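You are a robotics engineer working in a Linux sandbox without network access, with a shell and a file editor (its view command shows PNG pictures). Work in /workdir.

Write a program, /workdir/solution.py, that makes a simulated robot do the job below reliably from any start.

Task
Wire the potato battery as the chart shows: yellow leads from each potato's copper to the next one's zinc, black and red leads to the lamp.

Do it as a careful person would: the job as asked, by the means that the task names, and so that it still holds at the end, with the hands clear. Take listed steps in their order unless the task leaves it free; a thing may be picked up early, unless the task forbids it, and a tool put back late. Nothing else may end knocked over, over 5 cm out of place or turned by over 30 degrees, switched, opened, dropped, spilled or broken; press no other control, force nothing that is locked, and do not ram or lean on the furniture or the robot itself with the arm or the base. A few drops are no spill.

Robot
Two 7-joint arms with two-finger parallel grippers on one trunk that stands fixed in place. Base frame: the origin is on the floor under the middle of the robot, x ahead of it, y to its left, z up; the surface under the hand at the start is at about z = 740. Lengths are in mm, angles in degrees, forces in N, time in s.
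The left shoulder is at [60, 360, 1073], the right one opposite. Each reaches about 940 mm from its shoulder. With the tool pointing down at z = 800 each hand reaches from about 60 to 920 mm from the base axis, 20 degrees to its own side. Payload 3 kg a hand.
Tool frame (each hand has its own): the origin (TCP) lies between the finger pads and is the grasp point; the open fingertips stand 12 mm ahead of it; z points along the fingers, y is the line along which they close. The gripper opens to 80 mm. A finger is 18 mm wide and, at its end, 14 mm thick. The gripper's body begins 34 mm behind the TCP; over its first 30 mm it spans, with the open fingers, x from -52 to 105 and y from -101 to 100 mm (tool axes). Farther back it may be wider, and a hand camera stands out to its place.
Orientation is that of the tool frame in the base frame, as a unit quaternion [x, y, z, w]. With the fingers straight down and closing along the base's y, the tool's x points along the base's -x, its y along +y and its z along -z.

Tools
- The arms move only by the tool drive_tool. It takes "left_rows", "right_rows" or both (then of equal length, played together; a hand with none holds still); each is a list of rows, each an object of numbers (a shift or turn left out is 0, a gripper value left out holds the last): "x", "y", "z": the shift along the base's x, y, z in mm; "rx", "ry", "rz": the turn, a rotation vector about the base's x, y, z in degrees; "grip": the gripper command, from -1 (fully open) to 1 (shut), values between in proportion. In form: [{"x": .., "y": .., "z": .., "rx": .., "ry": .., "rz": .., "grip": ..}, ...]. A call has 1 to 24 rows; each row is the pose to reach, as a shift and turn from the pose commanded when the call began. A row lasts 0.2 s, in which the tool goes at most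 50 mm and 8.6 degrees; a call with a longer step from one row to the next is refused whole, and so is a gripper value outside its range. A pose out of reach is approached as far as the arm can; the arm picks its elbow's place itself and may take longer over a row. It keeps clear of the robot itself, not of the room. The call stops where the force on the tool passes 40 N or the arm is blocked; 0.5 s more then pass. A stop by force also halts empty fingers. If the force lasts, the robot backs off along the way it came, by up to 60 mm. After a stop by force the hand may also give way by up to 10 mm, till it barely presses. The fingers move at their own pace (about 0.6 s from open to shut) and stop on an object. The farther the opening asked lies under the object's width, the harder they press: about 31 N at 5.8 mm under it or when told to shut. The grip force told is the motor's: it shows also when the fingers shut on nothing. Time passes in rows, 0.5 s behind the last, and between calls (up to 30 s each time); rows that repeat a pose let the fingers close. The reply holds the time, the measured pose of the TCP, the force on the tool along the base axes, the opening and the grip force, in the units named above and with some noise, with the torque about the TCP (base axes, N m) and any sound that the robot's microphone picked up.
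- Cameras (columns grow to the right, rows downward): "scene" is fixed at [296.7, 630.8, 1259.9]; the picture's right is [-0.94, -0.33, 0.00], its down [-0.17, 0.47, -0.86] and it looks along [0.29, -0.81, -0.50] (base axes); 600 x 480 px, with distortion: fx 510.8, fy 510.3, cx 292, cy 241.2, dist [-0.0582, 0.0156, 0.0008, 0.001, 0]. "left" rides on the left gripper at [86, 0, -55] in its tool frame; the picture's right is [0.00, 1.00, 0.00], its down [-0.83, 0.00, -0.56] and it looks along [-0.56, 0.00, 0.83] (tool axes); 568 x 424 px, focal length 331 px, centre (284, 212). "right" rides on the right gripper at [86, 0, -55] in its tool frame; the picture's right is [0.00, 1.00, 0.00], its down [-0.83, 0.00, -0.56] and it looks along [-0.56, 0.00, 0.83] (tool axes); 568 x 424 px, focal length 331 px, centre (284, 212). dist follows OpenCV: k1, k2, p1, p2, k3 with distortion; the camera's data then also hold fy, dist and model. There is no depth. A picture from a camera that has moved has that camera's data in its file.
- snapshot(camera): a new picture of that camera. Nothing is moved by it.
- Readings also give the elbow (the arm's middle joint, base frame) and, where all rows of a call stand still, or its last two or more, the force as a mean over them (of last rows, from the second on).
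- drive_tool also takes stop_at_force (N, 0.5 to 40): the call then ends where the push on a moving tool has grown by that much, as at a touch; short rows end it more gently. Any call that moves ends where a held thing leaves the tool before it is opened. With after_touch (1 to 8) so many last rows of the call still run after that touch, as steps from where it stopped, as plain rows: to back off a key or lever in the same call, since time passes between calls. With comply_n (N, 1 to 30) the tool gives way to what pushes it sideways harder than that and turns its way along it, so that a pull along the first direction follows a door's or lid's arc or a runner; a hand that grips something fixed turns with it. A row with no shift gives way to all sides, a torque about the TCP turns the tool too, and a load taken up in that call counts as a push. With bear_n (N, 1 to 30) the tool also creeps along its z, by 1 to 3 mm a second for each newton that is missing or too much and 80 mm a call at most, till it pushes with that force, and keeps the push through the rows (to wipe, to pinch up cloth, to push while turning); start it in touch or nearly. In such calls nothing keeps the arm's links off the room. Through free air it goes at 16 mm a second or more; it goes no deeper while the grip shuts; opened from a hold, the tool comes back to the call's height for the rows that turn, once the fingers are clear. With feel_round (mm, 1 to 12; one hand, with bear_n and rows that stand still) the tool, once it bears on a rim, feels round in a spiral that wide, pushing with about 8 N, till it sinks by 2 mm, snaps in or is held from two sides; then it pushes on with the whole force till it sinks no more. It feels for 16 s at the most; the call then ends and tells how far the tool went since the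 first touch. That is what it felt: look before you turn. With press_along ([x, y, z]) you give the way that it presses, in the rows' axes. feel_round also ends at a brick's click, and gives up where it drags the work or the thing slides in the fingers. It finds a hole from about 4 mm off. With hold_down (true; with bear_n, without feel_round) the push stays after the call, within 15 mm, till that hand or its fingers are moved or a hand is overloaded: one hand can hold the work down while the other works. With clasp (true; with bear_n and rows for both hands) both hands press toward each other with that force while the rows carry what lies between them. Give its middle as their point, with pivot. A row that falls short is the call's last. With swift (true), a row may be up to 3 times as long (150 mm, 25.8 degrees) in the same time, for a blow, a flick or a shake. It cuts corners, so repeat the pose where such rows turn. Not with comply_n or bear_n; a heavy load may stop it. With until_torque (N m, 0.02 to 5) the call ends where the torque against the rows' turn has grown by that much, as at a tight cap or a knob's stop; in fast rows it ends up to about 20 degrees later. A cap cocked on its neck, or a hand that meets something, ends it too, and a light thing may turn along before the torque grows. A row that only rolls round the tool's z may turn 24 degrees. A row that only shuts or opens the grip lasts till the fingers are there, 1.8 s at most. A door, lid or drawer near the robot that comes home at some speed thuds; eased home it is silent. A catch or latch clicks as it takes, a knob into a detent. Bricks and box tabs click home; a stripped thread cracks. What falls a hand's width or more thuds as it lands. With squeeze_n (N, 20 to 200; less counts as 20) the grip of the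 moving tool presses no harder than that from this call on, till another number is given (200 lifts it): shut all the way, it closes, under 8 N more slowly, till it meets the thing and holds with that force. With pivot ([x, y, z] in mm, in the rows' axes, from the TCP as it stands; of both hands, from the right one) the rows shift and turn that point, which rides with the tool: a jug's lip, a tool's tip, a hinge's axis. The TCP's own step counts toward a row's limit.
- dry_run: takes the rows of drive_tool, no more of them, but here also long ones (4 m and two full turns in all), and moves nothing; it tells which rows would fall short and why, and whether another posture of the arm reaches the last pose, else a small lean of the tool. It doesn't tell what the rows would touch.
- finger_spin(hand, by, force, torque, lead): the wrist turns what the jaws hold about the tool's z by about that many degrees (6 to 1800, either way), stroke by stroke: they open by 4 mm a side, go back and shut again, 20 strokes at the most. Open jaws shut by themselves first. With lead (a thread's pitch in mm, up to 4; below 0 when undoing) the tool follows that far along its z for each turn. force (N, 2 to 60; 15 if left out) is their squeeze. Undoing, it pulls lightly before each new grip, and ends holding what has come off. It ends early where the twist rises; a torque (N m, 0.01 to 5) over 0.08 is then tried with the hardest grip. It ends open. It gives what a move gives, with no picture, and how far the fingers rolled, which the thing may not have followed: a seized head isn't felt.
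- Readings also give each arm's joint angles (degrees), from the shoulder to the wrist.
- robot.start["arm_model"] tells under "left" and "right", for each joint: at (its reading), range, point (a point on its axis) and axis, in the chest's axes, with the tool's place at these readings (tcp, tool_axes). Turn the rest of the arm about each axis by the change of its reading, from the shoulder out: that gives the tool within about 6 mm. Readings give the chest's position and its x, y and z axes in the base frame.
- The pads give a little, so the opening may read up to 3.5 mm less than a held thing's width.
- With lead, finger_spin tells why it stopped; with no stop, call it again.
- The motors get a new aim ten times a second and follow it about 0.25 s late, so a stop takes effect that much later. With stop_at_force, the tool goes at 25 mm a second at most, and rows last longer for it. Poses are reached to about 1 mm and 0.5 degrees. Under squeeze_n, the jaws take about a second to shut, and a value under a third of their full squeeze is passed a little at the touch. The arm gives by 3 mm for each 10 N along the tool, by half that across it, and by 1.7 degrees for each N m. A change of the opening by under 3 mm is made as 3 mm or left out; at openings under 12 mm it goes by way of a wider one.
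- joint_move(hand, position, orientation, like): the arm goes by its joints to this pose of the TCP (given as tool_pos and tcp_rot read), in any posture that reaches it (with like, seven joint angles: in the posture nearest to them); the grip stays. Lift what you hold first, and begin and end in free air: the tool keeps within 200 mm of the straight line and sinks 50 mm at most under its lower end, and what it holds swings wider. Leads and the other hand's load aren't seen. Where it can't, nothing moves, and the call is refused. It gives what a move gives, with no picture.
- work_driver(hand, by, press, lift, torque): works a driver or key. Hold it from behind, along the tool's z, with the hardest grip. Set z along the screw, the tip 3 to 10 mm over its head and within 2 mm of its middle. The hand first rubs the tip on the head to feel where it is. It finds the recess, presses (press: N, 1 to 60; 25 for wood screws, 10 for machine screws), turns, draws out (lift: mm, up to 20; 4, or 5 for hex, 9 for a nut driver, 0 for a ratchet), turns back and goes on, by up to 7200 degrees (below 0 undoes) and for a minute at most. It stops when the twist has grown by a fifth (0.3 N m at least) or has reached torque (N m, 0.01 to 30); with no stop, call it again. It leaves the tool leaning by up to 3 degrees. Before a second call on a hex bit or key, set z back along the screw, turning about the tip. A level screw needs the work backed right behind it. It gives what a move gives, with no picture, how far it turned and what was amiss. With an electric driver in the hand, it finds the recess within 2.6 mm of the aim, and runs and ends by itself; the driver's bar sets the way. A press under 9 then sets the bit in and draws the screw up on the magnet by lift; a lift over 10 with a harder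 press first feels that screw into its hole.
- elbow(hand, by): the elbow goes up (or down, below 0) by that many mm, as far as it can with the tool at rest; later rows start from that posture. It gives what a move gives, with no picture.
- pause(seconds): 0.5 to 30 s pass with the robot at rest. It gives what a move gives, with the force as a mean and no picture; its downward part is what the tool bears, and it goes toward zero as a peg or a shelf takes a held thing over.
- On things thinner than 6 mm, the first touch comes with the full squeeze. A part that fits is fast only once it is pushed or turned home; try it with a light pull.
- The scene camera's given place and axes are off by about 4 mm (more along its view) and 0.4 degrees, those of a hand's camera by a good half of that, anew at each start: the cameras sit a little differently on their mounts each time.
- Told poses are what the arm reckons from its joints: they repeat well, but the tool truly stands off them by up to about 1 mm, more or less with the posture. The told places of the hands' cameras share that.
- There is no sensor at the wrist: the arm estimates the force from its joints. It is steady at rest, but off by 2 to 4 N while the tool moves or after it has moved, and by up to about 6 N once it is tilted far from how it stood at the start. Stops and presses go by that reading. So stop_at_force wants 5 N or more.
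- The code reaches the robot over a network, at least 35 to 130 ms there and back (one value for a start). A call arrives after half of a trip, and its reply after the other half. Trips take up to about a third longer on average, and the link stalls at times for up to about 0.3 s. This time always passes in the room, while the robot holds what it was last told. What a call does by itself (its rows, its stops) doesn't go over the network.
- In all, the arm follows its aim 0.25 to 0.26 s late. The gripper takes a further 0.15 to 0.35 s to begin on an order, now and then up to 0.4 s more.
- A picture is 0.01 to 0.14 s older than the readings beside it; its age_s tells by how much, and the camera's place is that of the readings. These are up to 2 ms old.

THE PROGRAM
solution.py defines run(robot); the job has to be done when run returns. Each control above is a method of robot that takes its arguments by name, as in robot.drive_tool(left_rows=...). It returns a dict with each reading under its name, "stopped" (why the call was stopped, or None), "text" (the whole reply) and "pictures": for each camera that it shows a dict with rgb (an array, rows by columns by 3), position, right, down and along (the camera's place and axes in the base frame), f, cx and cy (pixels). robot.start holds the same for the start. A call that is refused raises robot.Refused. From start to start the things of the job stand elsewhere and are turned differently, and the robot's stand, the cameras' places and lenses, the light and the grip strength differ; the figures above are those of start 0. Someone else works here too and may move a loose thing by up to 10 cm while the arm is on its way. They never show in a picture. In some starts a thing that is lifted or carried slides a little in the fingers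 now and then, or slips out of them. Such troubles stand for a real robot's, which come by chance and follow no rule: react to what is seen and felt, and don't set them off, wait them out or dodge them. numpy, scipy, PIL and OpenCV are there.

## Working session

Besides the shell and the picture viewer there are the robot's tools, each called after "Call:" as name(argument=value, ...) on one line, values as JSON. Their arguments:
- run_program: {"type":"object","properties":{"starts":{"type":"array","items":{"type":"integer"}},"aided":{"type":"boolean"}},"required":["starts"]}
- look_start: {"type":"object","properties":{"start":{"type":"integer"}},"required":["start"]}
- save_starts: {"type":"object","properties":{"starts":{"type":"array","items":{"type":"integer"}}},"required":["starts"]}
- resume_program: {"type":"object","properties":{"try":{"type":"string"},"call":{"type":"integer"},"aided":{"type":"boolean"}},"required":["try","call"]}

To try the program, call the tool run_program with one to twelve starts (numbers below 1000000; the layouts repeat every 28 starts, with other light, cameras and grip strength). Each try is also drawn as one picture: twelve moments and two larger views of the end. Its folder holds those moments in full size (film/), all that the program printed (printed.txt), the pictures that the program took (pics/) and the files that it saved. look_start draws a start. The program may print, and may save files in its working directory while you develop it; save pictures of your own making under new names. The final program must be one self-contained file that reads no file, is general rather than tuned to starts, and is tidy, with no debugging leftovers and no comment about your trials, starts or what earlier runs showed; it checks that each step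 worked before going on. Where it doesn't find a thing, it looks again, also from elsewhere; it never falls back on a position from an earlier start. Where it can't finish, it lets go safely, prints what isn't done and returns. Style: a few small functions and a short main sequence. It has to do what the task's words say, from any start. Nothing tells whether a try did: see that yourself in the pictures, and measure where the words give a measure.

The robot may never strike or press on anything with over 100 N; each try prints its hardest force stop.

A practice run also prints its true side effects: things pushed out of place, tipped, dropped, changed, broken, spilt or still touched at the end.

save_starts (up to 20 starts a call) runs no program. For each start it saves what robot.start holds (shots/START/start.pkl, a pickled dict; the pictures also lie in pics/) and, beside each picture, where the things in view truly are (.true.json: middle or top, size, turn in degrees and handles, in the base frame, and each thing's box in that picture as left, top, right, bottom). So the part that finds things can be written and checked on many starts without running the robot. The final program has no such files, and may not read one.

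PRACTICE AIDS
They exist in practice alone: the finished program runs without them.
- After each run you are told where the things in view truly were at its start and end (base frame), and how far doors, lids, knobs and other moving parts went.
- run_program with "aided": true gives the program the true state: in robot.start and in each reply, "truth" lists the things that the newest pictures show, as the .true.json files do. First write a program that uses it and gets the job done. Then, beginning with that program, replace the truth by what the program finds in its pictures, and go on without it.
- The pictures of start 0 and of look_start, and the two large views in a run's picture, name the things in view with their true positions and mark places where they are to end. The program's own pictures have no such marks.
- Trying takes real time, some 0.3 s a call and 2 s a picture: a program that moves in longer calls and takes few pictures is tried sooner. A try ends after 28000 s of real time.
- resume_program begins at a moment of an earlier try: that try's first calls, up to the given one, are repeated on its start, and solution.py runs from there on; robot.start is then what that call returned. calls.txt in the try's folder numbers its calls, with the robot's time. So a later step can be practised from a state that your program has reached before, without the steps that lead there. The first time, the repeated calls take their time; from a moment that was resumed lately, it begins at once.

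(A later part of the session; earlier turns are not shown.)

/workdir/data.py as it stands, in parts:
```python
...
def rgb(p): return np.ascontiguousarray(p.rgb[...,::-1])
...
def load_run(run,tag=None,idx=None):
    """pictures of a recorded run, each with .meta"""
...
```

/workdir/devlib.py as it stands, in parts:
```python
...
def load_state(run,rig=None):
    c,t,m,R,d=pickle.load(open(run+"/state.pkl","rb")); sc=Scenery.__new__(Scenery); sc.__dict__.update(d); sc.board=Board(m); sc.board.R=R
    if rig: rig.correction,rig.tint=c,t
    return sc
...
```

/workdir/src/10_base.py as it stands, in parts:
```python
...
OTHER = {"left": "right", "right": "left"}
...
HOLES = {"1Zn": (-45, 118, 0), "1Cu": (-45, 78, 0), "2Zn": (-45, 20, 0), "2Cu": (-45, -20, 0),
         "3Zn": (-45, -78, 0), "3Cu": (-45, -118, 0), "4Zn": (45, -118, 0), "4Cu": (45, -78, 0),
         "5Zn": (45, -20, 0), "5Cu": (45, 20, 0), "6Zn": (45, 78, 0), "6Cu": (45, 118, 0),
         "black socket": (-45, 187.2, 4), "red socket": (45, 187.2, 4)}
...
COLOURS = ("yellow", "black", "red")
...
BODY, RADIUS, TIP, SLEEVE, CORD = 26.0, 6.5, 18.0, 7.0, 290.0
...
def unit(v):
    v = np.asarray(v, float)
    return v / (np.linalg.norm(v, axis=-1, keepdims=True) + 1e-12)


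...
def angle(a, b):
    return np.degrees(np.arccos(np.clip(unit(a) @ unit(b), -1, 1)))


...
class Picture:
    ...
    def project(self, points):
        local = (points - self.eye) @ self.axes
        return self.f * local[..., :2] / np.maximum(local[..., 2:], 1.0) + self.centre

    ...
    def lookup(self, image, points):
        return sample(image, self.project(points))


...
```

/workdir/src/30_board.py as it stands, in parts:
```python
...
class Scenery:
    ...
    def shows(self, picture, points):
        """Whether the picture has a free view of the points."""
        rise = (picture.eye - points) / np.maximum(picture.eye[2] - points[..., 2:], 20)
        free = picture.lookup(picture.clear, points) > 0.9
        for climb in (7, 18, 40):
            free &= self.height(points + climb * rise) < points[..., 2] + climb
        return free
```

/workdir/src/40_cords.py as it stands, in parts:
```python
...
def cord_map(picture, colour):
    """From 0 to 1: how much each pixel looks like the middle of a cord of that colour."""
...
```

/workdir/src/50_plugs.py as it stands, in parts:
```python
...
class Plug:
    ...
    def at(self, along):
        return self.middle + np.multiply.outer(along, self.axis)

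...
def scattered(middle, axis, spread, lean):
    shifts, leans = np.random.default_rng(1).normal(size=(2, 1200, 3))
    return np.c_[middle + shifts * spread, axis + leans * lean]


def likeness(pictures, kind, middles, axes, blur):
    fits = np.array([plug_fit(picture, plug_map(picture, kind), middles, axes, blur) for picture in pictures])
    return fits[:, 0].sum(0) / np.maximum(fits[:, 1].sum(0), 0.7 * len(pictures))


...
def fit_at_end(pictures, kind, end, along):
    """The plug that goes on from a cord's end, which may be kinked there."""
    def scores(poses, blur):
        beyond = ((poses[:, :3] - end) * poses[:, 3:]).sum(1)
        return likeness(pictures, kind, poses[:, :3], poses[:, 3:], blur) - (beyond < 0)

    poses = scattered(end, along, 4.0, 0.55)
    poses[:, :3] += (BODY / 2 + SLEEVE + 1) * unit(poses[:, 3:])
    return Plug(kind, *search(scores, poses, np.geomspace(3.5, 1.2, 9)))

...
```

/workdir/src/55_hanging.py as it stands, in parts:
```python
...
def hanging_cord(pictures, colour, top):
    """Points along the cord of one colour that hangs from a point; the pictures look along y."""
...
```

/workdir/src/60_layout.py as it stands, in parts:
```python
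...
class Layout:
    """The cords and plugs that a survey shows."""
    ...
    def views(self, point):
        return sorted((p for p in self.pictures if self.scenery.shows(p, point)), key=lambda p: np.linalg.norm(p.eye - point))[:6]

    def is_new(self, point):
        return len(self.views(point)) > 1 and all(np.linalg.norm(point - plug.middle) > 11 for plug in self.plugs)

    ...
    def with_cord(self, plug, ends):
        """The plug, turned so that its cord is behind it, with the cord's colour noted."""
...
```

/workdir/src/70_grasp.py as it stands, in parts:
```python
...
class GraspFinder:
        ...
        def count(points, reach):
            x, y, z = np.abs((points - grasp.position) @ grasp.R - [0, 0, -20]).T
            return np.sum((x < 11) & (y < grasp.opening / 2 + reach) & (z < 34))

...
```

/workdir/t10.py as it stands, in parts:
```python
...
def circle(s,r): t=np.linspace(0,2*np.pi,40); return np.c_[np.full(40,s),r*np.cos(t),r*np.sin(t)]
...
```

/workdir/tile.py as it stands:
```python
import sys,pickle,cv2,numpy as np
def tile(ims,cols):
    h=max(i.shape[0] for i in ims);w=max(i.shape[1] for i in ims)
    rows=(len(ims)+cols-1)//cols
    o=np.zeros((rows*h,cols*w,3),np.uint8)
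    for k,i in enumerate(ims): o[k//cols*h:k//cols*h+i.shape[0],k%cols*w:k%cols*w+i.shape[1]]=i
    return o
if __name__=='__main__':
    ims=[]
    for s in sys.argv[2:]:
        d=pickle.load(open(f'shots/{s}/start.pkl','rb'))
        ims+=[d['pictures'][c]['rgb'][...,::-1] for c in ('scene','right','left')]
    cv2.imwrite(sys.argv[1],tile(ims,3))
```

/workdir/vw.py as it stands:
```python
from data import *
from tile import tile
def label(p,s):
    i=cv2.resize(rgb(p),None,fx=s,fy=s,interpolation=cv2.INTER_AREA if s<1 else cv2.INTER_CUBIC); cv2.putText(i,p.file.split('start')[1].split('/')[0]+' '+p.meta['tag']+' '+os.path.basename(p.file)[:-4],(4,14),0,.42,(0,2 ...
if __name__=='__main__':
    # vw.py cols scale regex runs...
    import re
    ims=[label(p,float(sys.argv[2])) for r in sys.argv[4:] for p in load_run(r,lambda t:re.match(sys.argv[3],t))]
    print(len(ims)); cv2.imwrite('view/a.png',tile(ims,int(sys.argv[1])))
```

View /workdir/view/a.png

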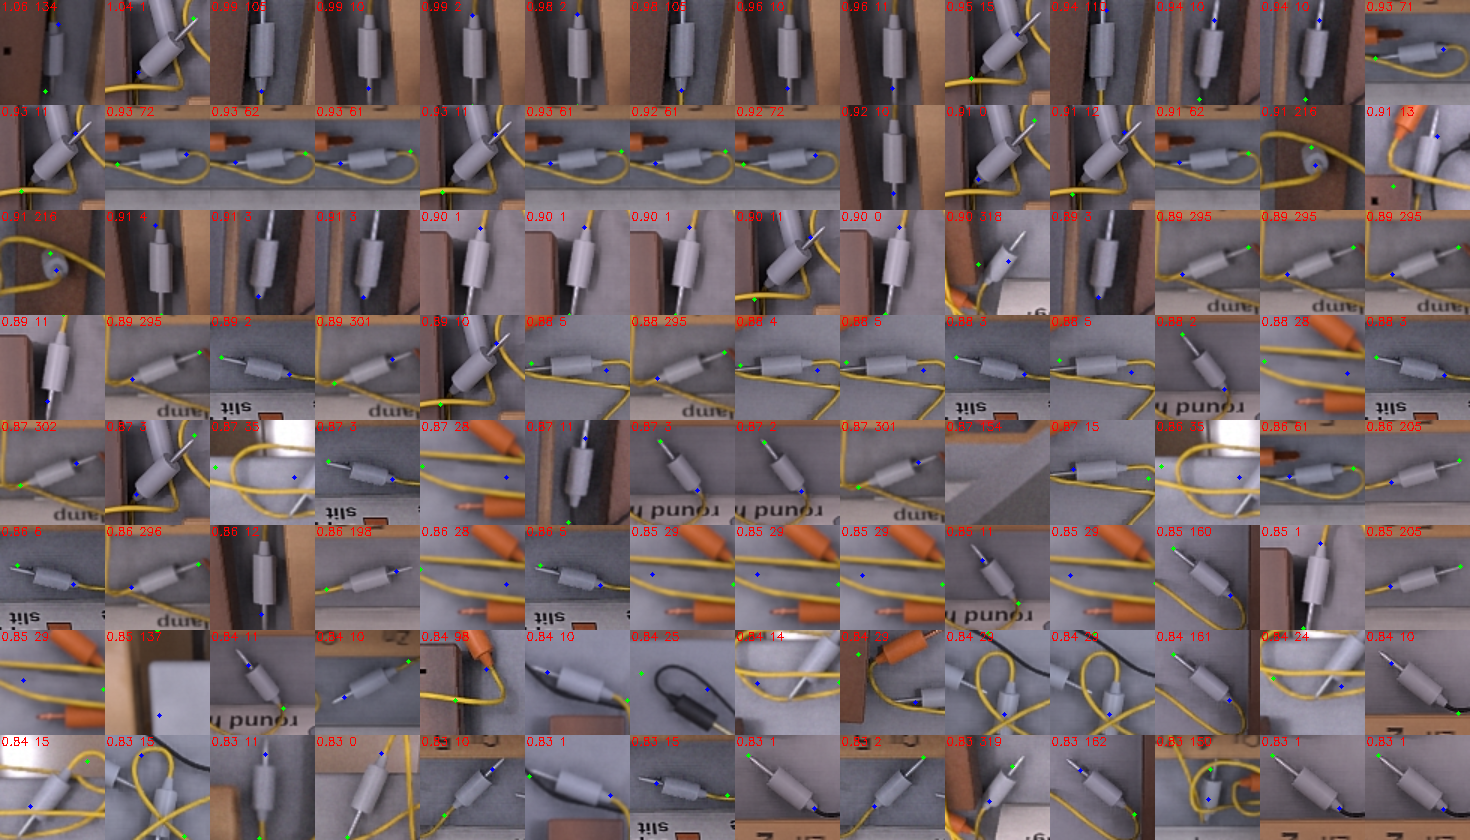

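```bash
cd /workdir && cat > t25.py <<'EOF'
from vw import *
import time
def cord_ends(points):
    ends=[]
    for point,group in zip(points,cKDTree(points).query_ball_point(points,14.0)):
        outward=point-points[group].mean(0)
        if np.linalg.norm(outward)>4 and ((points[group]-point)@unit(outward)).max()<0.8 and all(np.linalg.norm(point-e)>8 for e,_ in ends): ends.append((point,unit(outward)))
    return ends
def hemmed(views,q):
    out=[]
    for p in views:
        across=unit(np.cross(q.axis,q.middle-p.eye)); pts=q.at(np.linspace(-11,11,6))[:,None]+np.array([-8,-4,0,4,8])[:,None]*across
        out.append(np.max([p.lookup(cord_map(p,c),pts) for c in COLOURS],0).max(1).mean())
    return np.mean(out)
rows=[];ims=[]
for r in sorted(glob.glob('runs/021_start*'))[::2]+sorted(glob.glob('runs/020_start*')):
    sc=load_state(r); P=load_run(r,'survey0')[:21]
    if len(P)<21: continue
    L=Layout(P,sc); t1=time.time(); found=[]; n=0
    for colour in ('yellow','black'):
        for end,along in cord_ends(L.cords[colour]):
            if L.is_new(end+21*along) and all(np.linalg.norm(q.at(-20)-end)>14 for q in L.plugs):
                n+=1; q=fit_at_end(L.views(end+21*along),'zinc',end,along)
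                if q.score>.65 and L.is_new(q.middle):
                    q.hem=hemmed(L.views(q.middle),q); q.s=q.score-.5*q.hem; found.append(q)
    found=[q for q in found if all(np.linalg.norm(q.middle-o.middle)>11 or o.s<=q.s for o in found)]
    for q in found:
        L.with_cord(q,(-1,1))
        p=L.views(q.middle)[0]; u,v=p.project(q.middle).astype(int); u=np.clip(u,35,533); v=np.clip(v,35,389); i=cv2.resize(rgb(p)[v-35:v+35,u-35:u+35],None,fx=1.5,fy=1.5); a,b=((p.project(q.at(np.array([-20.,31])))-[u-35,v-35])*1.5).astype(int); cv2.circle(i,tuple(a),2,(255,0,0),-1); cv2.circle(i,tuple(b),2,(0,255,0),-1); cv2.putText(i,'%.2f %.2f %s'%(q.s,q.hem,str(q.colour)[0]),(1,10),0,.38,(0,0,255),1); ims.append((q.s,i))
    print(r[5:],'%.1f'%(time.time()-t1),n,sorted([round(float(q.s),2) for q in found],reverse=True)[:10])
ims.sort(key=lambda x:-x[0]); cv2.imwrite('view/a.png',tile([i for _,i in ims[:84]],14))
EOF
cat > t26.py <<'EOF'
from vw import *
import re
# hanging: fit at end, foreign cords ; empty-hole check
for r in sorted(glob.glob('runs/021_start*')):
    notes=open(r+'/notes.txt').read().split('\n'); colour=None; out=[]
    for l in notes:
        w=l.split()
        if len(w)>3 and w[2]=='GRASP': colour=w[3]
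        if len(w)>2 and w[2]=='hang':
            i=int(w[1][1:]); P=load_run(r,idx={i-2,i-1,i}); top=P[0].meta['poses'][OTHER[P[0].hand]][0]
            cords={c:hanging_cord(P,c,top) for c in COLOURS}; cord=cords[colour]
            kinds={'yellow':['copper','zinc'],'black':['zinc','black'],'red':['copper','red']}[colour]
            ends=[point for point, group in zip(cord, cKDTree(cord).query_ball_point(cord, 9.0)) if point[2] <= cord[group, 2].min()] if len(cord) else []
            pl=[fit_at_end(P,k,e,-Z) for e in sorted(ends,key=lambda p:p[2])[:5] for k in kinds]; pl=[q for q in pl if q.score>.55]
            pl=[q for q in pl if all(np.linalg.norm(q.middle-o.middle)>10 or o.score<=q.score for o in pl)]; pl.sort(key=lambda q:q.middle[2])
            old=re.findall(r'(\w+) ([\d.]+) \[\S+ \S+ (\S+)\] (\d+)',l)
            new=[(q.kind,'%.2f'%q.score,'%d'%round((q.middle-top)[2]),'%d'%angle(q.axis,-Z)) for q in pl]
            same=len(old)==len(new) and all(a[0]==b[0] and abs(float(a[1])-float(b[1]))<.06 and abs(int(a[3])-int(b[3]))<8 for a,b in zip(old,new))
            foreign=[(c[0],len(v)) for c,v in cords.items() if c!=colour and len(v)]
            if not same or foreign: print(r[9:],i,colour[0],len(cord),foreign,'' if same else ([' '.join(o) for o in old],[' '.join(o) for o in new]))
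    sc=load_state(r); P=load_run(r,'survey1')[:21]
    if len(P)==21:
        seated=[l.split()[3] for l in notes if 'SEATED' in l][:2]; res={}
        for name,loc in HOLES.items():
            h=sc.board.point(loc); V=[p for p in P if sc.shows(p,h+2*Z)]
            res[name]=sum((find_hole if name[0].isdigit() else find_socket)(p,h,2.5) is not None for p in V)
        print('   holes',r[9:],'seated',[res[s] for s in seated],'empty',[v for k,v in res.items() if k not in seated])
EOF
(time python t25.py > /tmp/t25.txt) 2>&1 | grep real & python t26.py; wait; cat /tmp/t25.txt
```

```text
start1 59 r 117 [('y', 10)] (['red 0.82 -301 18'], ['red 1.01 -304 154'])
start1 130 r 0 [] (['copper 0.75 -198 19', 'red 0.72 -135 20'], [])
start1 149 r 114 [] (['red 0.97 -286 31'], ['red 1.06 -289 25'])
start1 204 r 122 [] (['red 0.77 -326 70'], ['red 1.00 -331 150'])
start10 59 r 98 [] (['copper 0.97 -299 15', 'red 0.96 -34 16'], ['copper 0.99 -299 16', 'red 0.97 -32 162'])
start10 78 r 98 [] (['red 1 -290 33'], ['red 0.94 -290 135'])
start10 152 b 87 [] ([], ['black 0.94 -284 161'])
start10 155 b 103 [] (['black 0.98 -286 9'], ['black 0.97 -286 10', 'zinc 0.66 -111 48', 'black 0.72 -100 46'])
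real	2m39.966s
021_start1 12.5 86 [0.57, 0.56, 0.53, 0.53, 0.52, 0.47, 0.47, 0.47, 0.45, 0.45]
021_start11 8.0 54 [0.63, 0.59, 0.56, 0.55, 0.51, 0.44, 0.44, 0.43, 0.42, 0.39]
021_start2 8.5 50 [0.61, 0.58, 0.53, 0.52, 0.51, 0.5, 0.5, 0.49, 0.48, 0.46]
021_start4 11.1 75 [0.57, 0.55, 0.53, 0.52, 0.51, 0.51, 0.41, 0.39, 0.39, 0.37]
021_start6 13.1 87 [0.77, 0.54, 0.54, 0.54, 0.52, 0.48, 0.44, 0.44, 0.44, 0.43]
021_start8 9.8 72 [0.65, 0.63, 0.57, 0.53, 0.5, 0.5, 0.5, 0.5, 0.48, 0.47]
020_start0 9.5 61 [0.51, 0.5, 0.5, 0.49, 0.45, 0.45, 0.43, 0.42, 0.4, 0.39]
020_start20 10.4 75 [0.59, 0.57, 0.56, 0.53, 0.51, 0.49, 0.49, 0.47, 0.45, 0.45]Traceback (most recent call last):
  File "/workdir/t26.py", line 27, in <module>
    print('   holes',r[9:],'seated',[res[s] for s in seated],'empty',[v for k,v in res.items() if k not in seated])
                                     ~~~^^^
KeyError: 'red'
```

View /workdir/view/a.png

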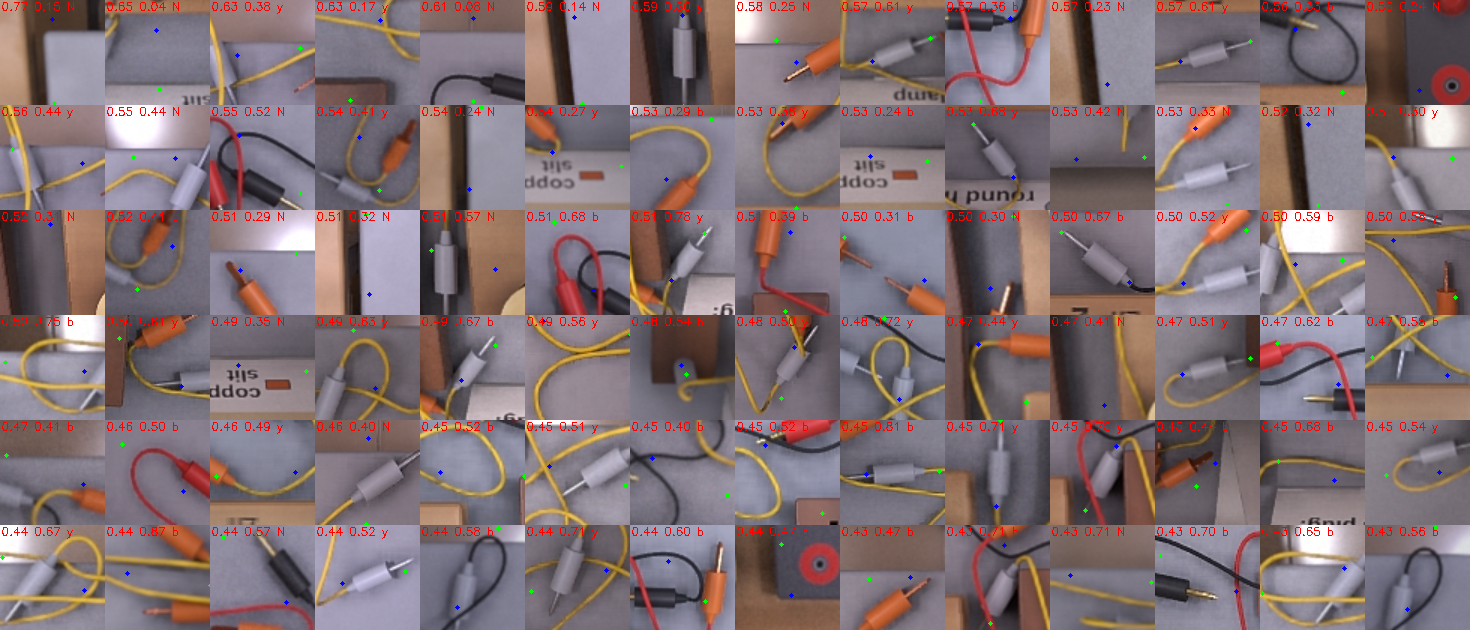

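```bash
cd /workdir && python - <<'EOF'
def sub(f,a,b,n=1):
    s=open(f).read(); assert s.count(a)>=1,(f,a); open(f,'w').write(s.replace(a,b) if n==0 else s.replace(a,b,n))
f='src/50_plugs.py'
sub(f,'''        beyond = ((poses[:, :3] - end) * poses[:, 3:]).sum(1)
        return likeness(pictures, kind, poses[:, :3], poses[:, 3:], blur) - (beyond < 0)

    poses = scattered(end, along, 4.0, 0.55)
    poses[:, :3] += (BODY / 2 + SLEEVE + 1) * unit(poses[:, 3:])
''','''        return likeness(pictures, kind, poses[:, :3], poses[:, 3:], blur) - (poses[:, 3:] @ along < -0.1)

    poses = scattered(end, along, 3.5, 0.55)
    poses[:, :3] += np.resize([21, 21, 21, 10, -3, -16], (len(poses), 1)) * unit(poses[:, 3:])
''')
sub('t25.py','for c in COLOURS],0)','for c in ("yellow","red")],0)')
sub('t25.py','''        L.with_cord(q,(-1,1))
''','''        L.with_cord(q,(-1,1))
        if q.colour is None: continue
''')
sub('t26.py',"[l.split()[3] for l in notes if 'SEATED' in l]","[' '.join(l.split()[3:]) for l in notes if 'SEATED' in l]")
EOF
python t25.py > /tmp/t25.txt & python t26.py; wait
```

```text
start1 59 r 117 [('y', 10)] (['red 0.82 -301 18'], ['red 1.06 -303 25'])
start1 130 r 0 [] (['copper 0.75 -198 19', 'red 0.72 -135 20'], [])
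start1 149 r 114 [] (['red 0.97 -286 31'], ['red 1.06 -289 24'])
start1 204 r 122 [] (['red 0.77 -326 70'], ['red 1.05 -331 25'])
start10 152 b 87 [] ([], ['black 0.98 -284 18'])
start10 155 b 103 [] (['black 0.98 -286 9'], ['black 0.97 -286 11', 'zinc 0.73 -130 17', 'black 0.72 -100 45'])
   holes start10 seated [0, 2] empty [2, 7, 6, 7, 7, 6, 6, 7, 6, 5, 7, 7]
start11 59 y 119 [] (['zinc 0.65 -340 32'], ['zinc 0.89 -338 11'])
start11 81 y 66 [] (['copper 0.92 -299 15'], ['copper 0.94 -298 13', 'zinc 0.75 -36 15'])
   holes start11 seated [0, 0] empty [6, 7, 7, 6, 6, 7, 6, 5, 7, 6, 7, 6]
start12 59 y 63 [('b', 17)] 
   holes start12 seated [0, 0] empty [7, 3, 7, 6, 6, 7, 6, 5, 7, 6, 7, 6]
start2 59 y 17 [] (['copper 0.89 -177 39', 'zinc 0.8 -148 16'], ['copper 0.89 -175 39'])
start2 75 y 85 [('b', 26)] 
start2 126 y 60 [] (['zinc 0.9 -224 13'], ['zinc 0.89 -225 14', 'copper 0.85 -107 24'])
   holes start2 seated [0, 0] empty [7, 7, 7, 6, 6, 7, 5, 5, 7, 6, 7, 6]
start3 59 r 89 [] (['copper 1.12 -309 14'], ['copper 1.13 -309 14', 'red 1.05 -18 37'])
start3 69 r 110 [('b', 12)] (['red 1.04 -321 16', 'copper 0.66 -19 7'], ['red 1.03 -319 17', 'red 0.57 -37 14', 'copper 0.63 -14 50'])
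start3 151 b 53 [] (['black 0.91 -296 18'], [])
   holes start3 seated [1, 0] empty [8, 8, 7, 7, 7, 6, 6, 7, 6, 5, 7, 8]
   holes start4 seated [0, 0] empty [7, 7, 7, 6, 6, 7, 6, 5, 7, 6, 7, 6]
start5 59 y 64 [] (['copper 0.89 -280 65', 'zinc 0.85 -191 9'], ['copper 0.89 -278 66', 'zinc 0.85 -189 12', 'copper 0.61 -140 41'])
start5 88 y 110 [] (['zinc 0.69 -335 45'], [])
start5 104 y 63 [] (['copper 0.9 -292 25', 'copper 0.64 -156 18'], ['copper 0.89 -290 24', 'zinc 0.87 -203 21', 'copper 0.65 -146 23'])
start5 133 y 56 [] (['zinc 0.91 -226 16'], ['zinc 0.91 -224 16', 'copper 0.75 -119 15'])
start5 242 y 105 [] ([], ['copper 0.64 -303 52'])
start6 75 y 55 [('b', 10)] 
   holes start6 seated [0, 1] empty [7, 7, 7, 6, 6, 7, 6, 5, 7, 6, 6, 6]
start7 59 r 29 [] (['copper 0.9 -202 23'], ['copper 0.89 -201 25', 'red 0.98 -129 16'])
start7 124 b 92 [] (['zinc 0.9 -313 15'], ['zinc 0.82 -315 16'])
start7 140 b 96 [('y', 14)] 
   holes start7 seated [0, 0] empty [7, 7, 6, 7, 7, 6, 6, 7, 6, 5, 7, 7]
start8 59 r 111 [] (['red 1.03 -281 18'], ['red 1.07 -281 19', 'copper 0.60 -64 54', 'red 0.61 -35 34'])
   holes start8 seated [0, 0] empty [7, 7, 6, 7, 7, 6, 6, 7, 6, 5, 7, 7]
start9 59 y 81 [('b', 10)] 
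   holes start9 seated [0, 0] empty [5, 7, 7, 6, 6, 7, 6, 5, 7, 6, 7, 6]
```

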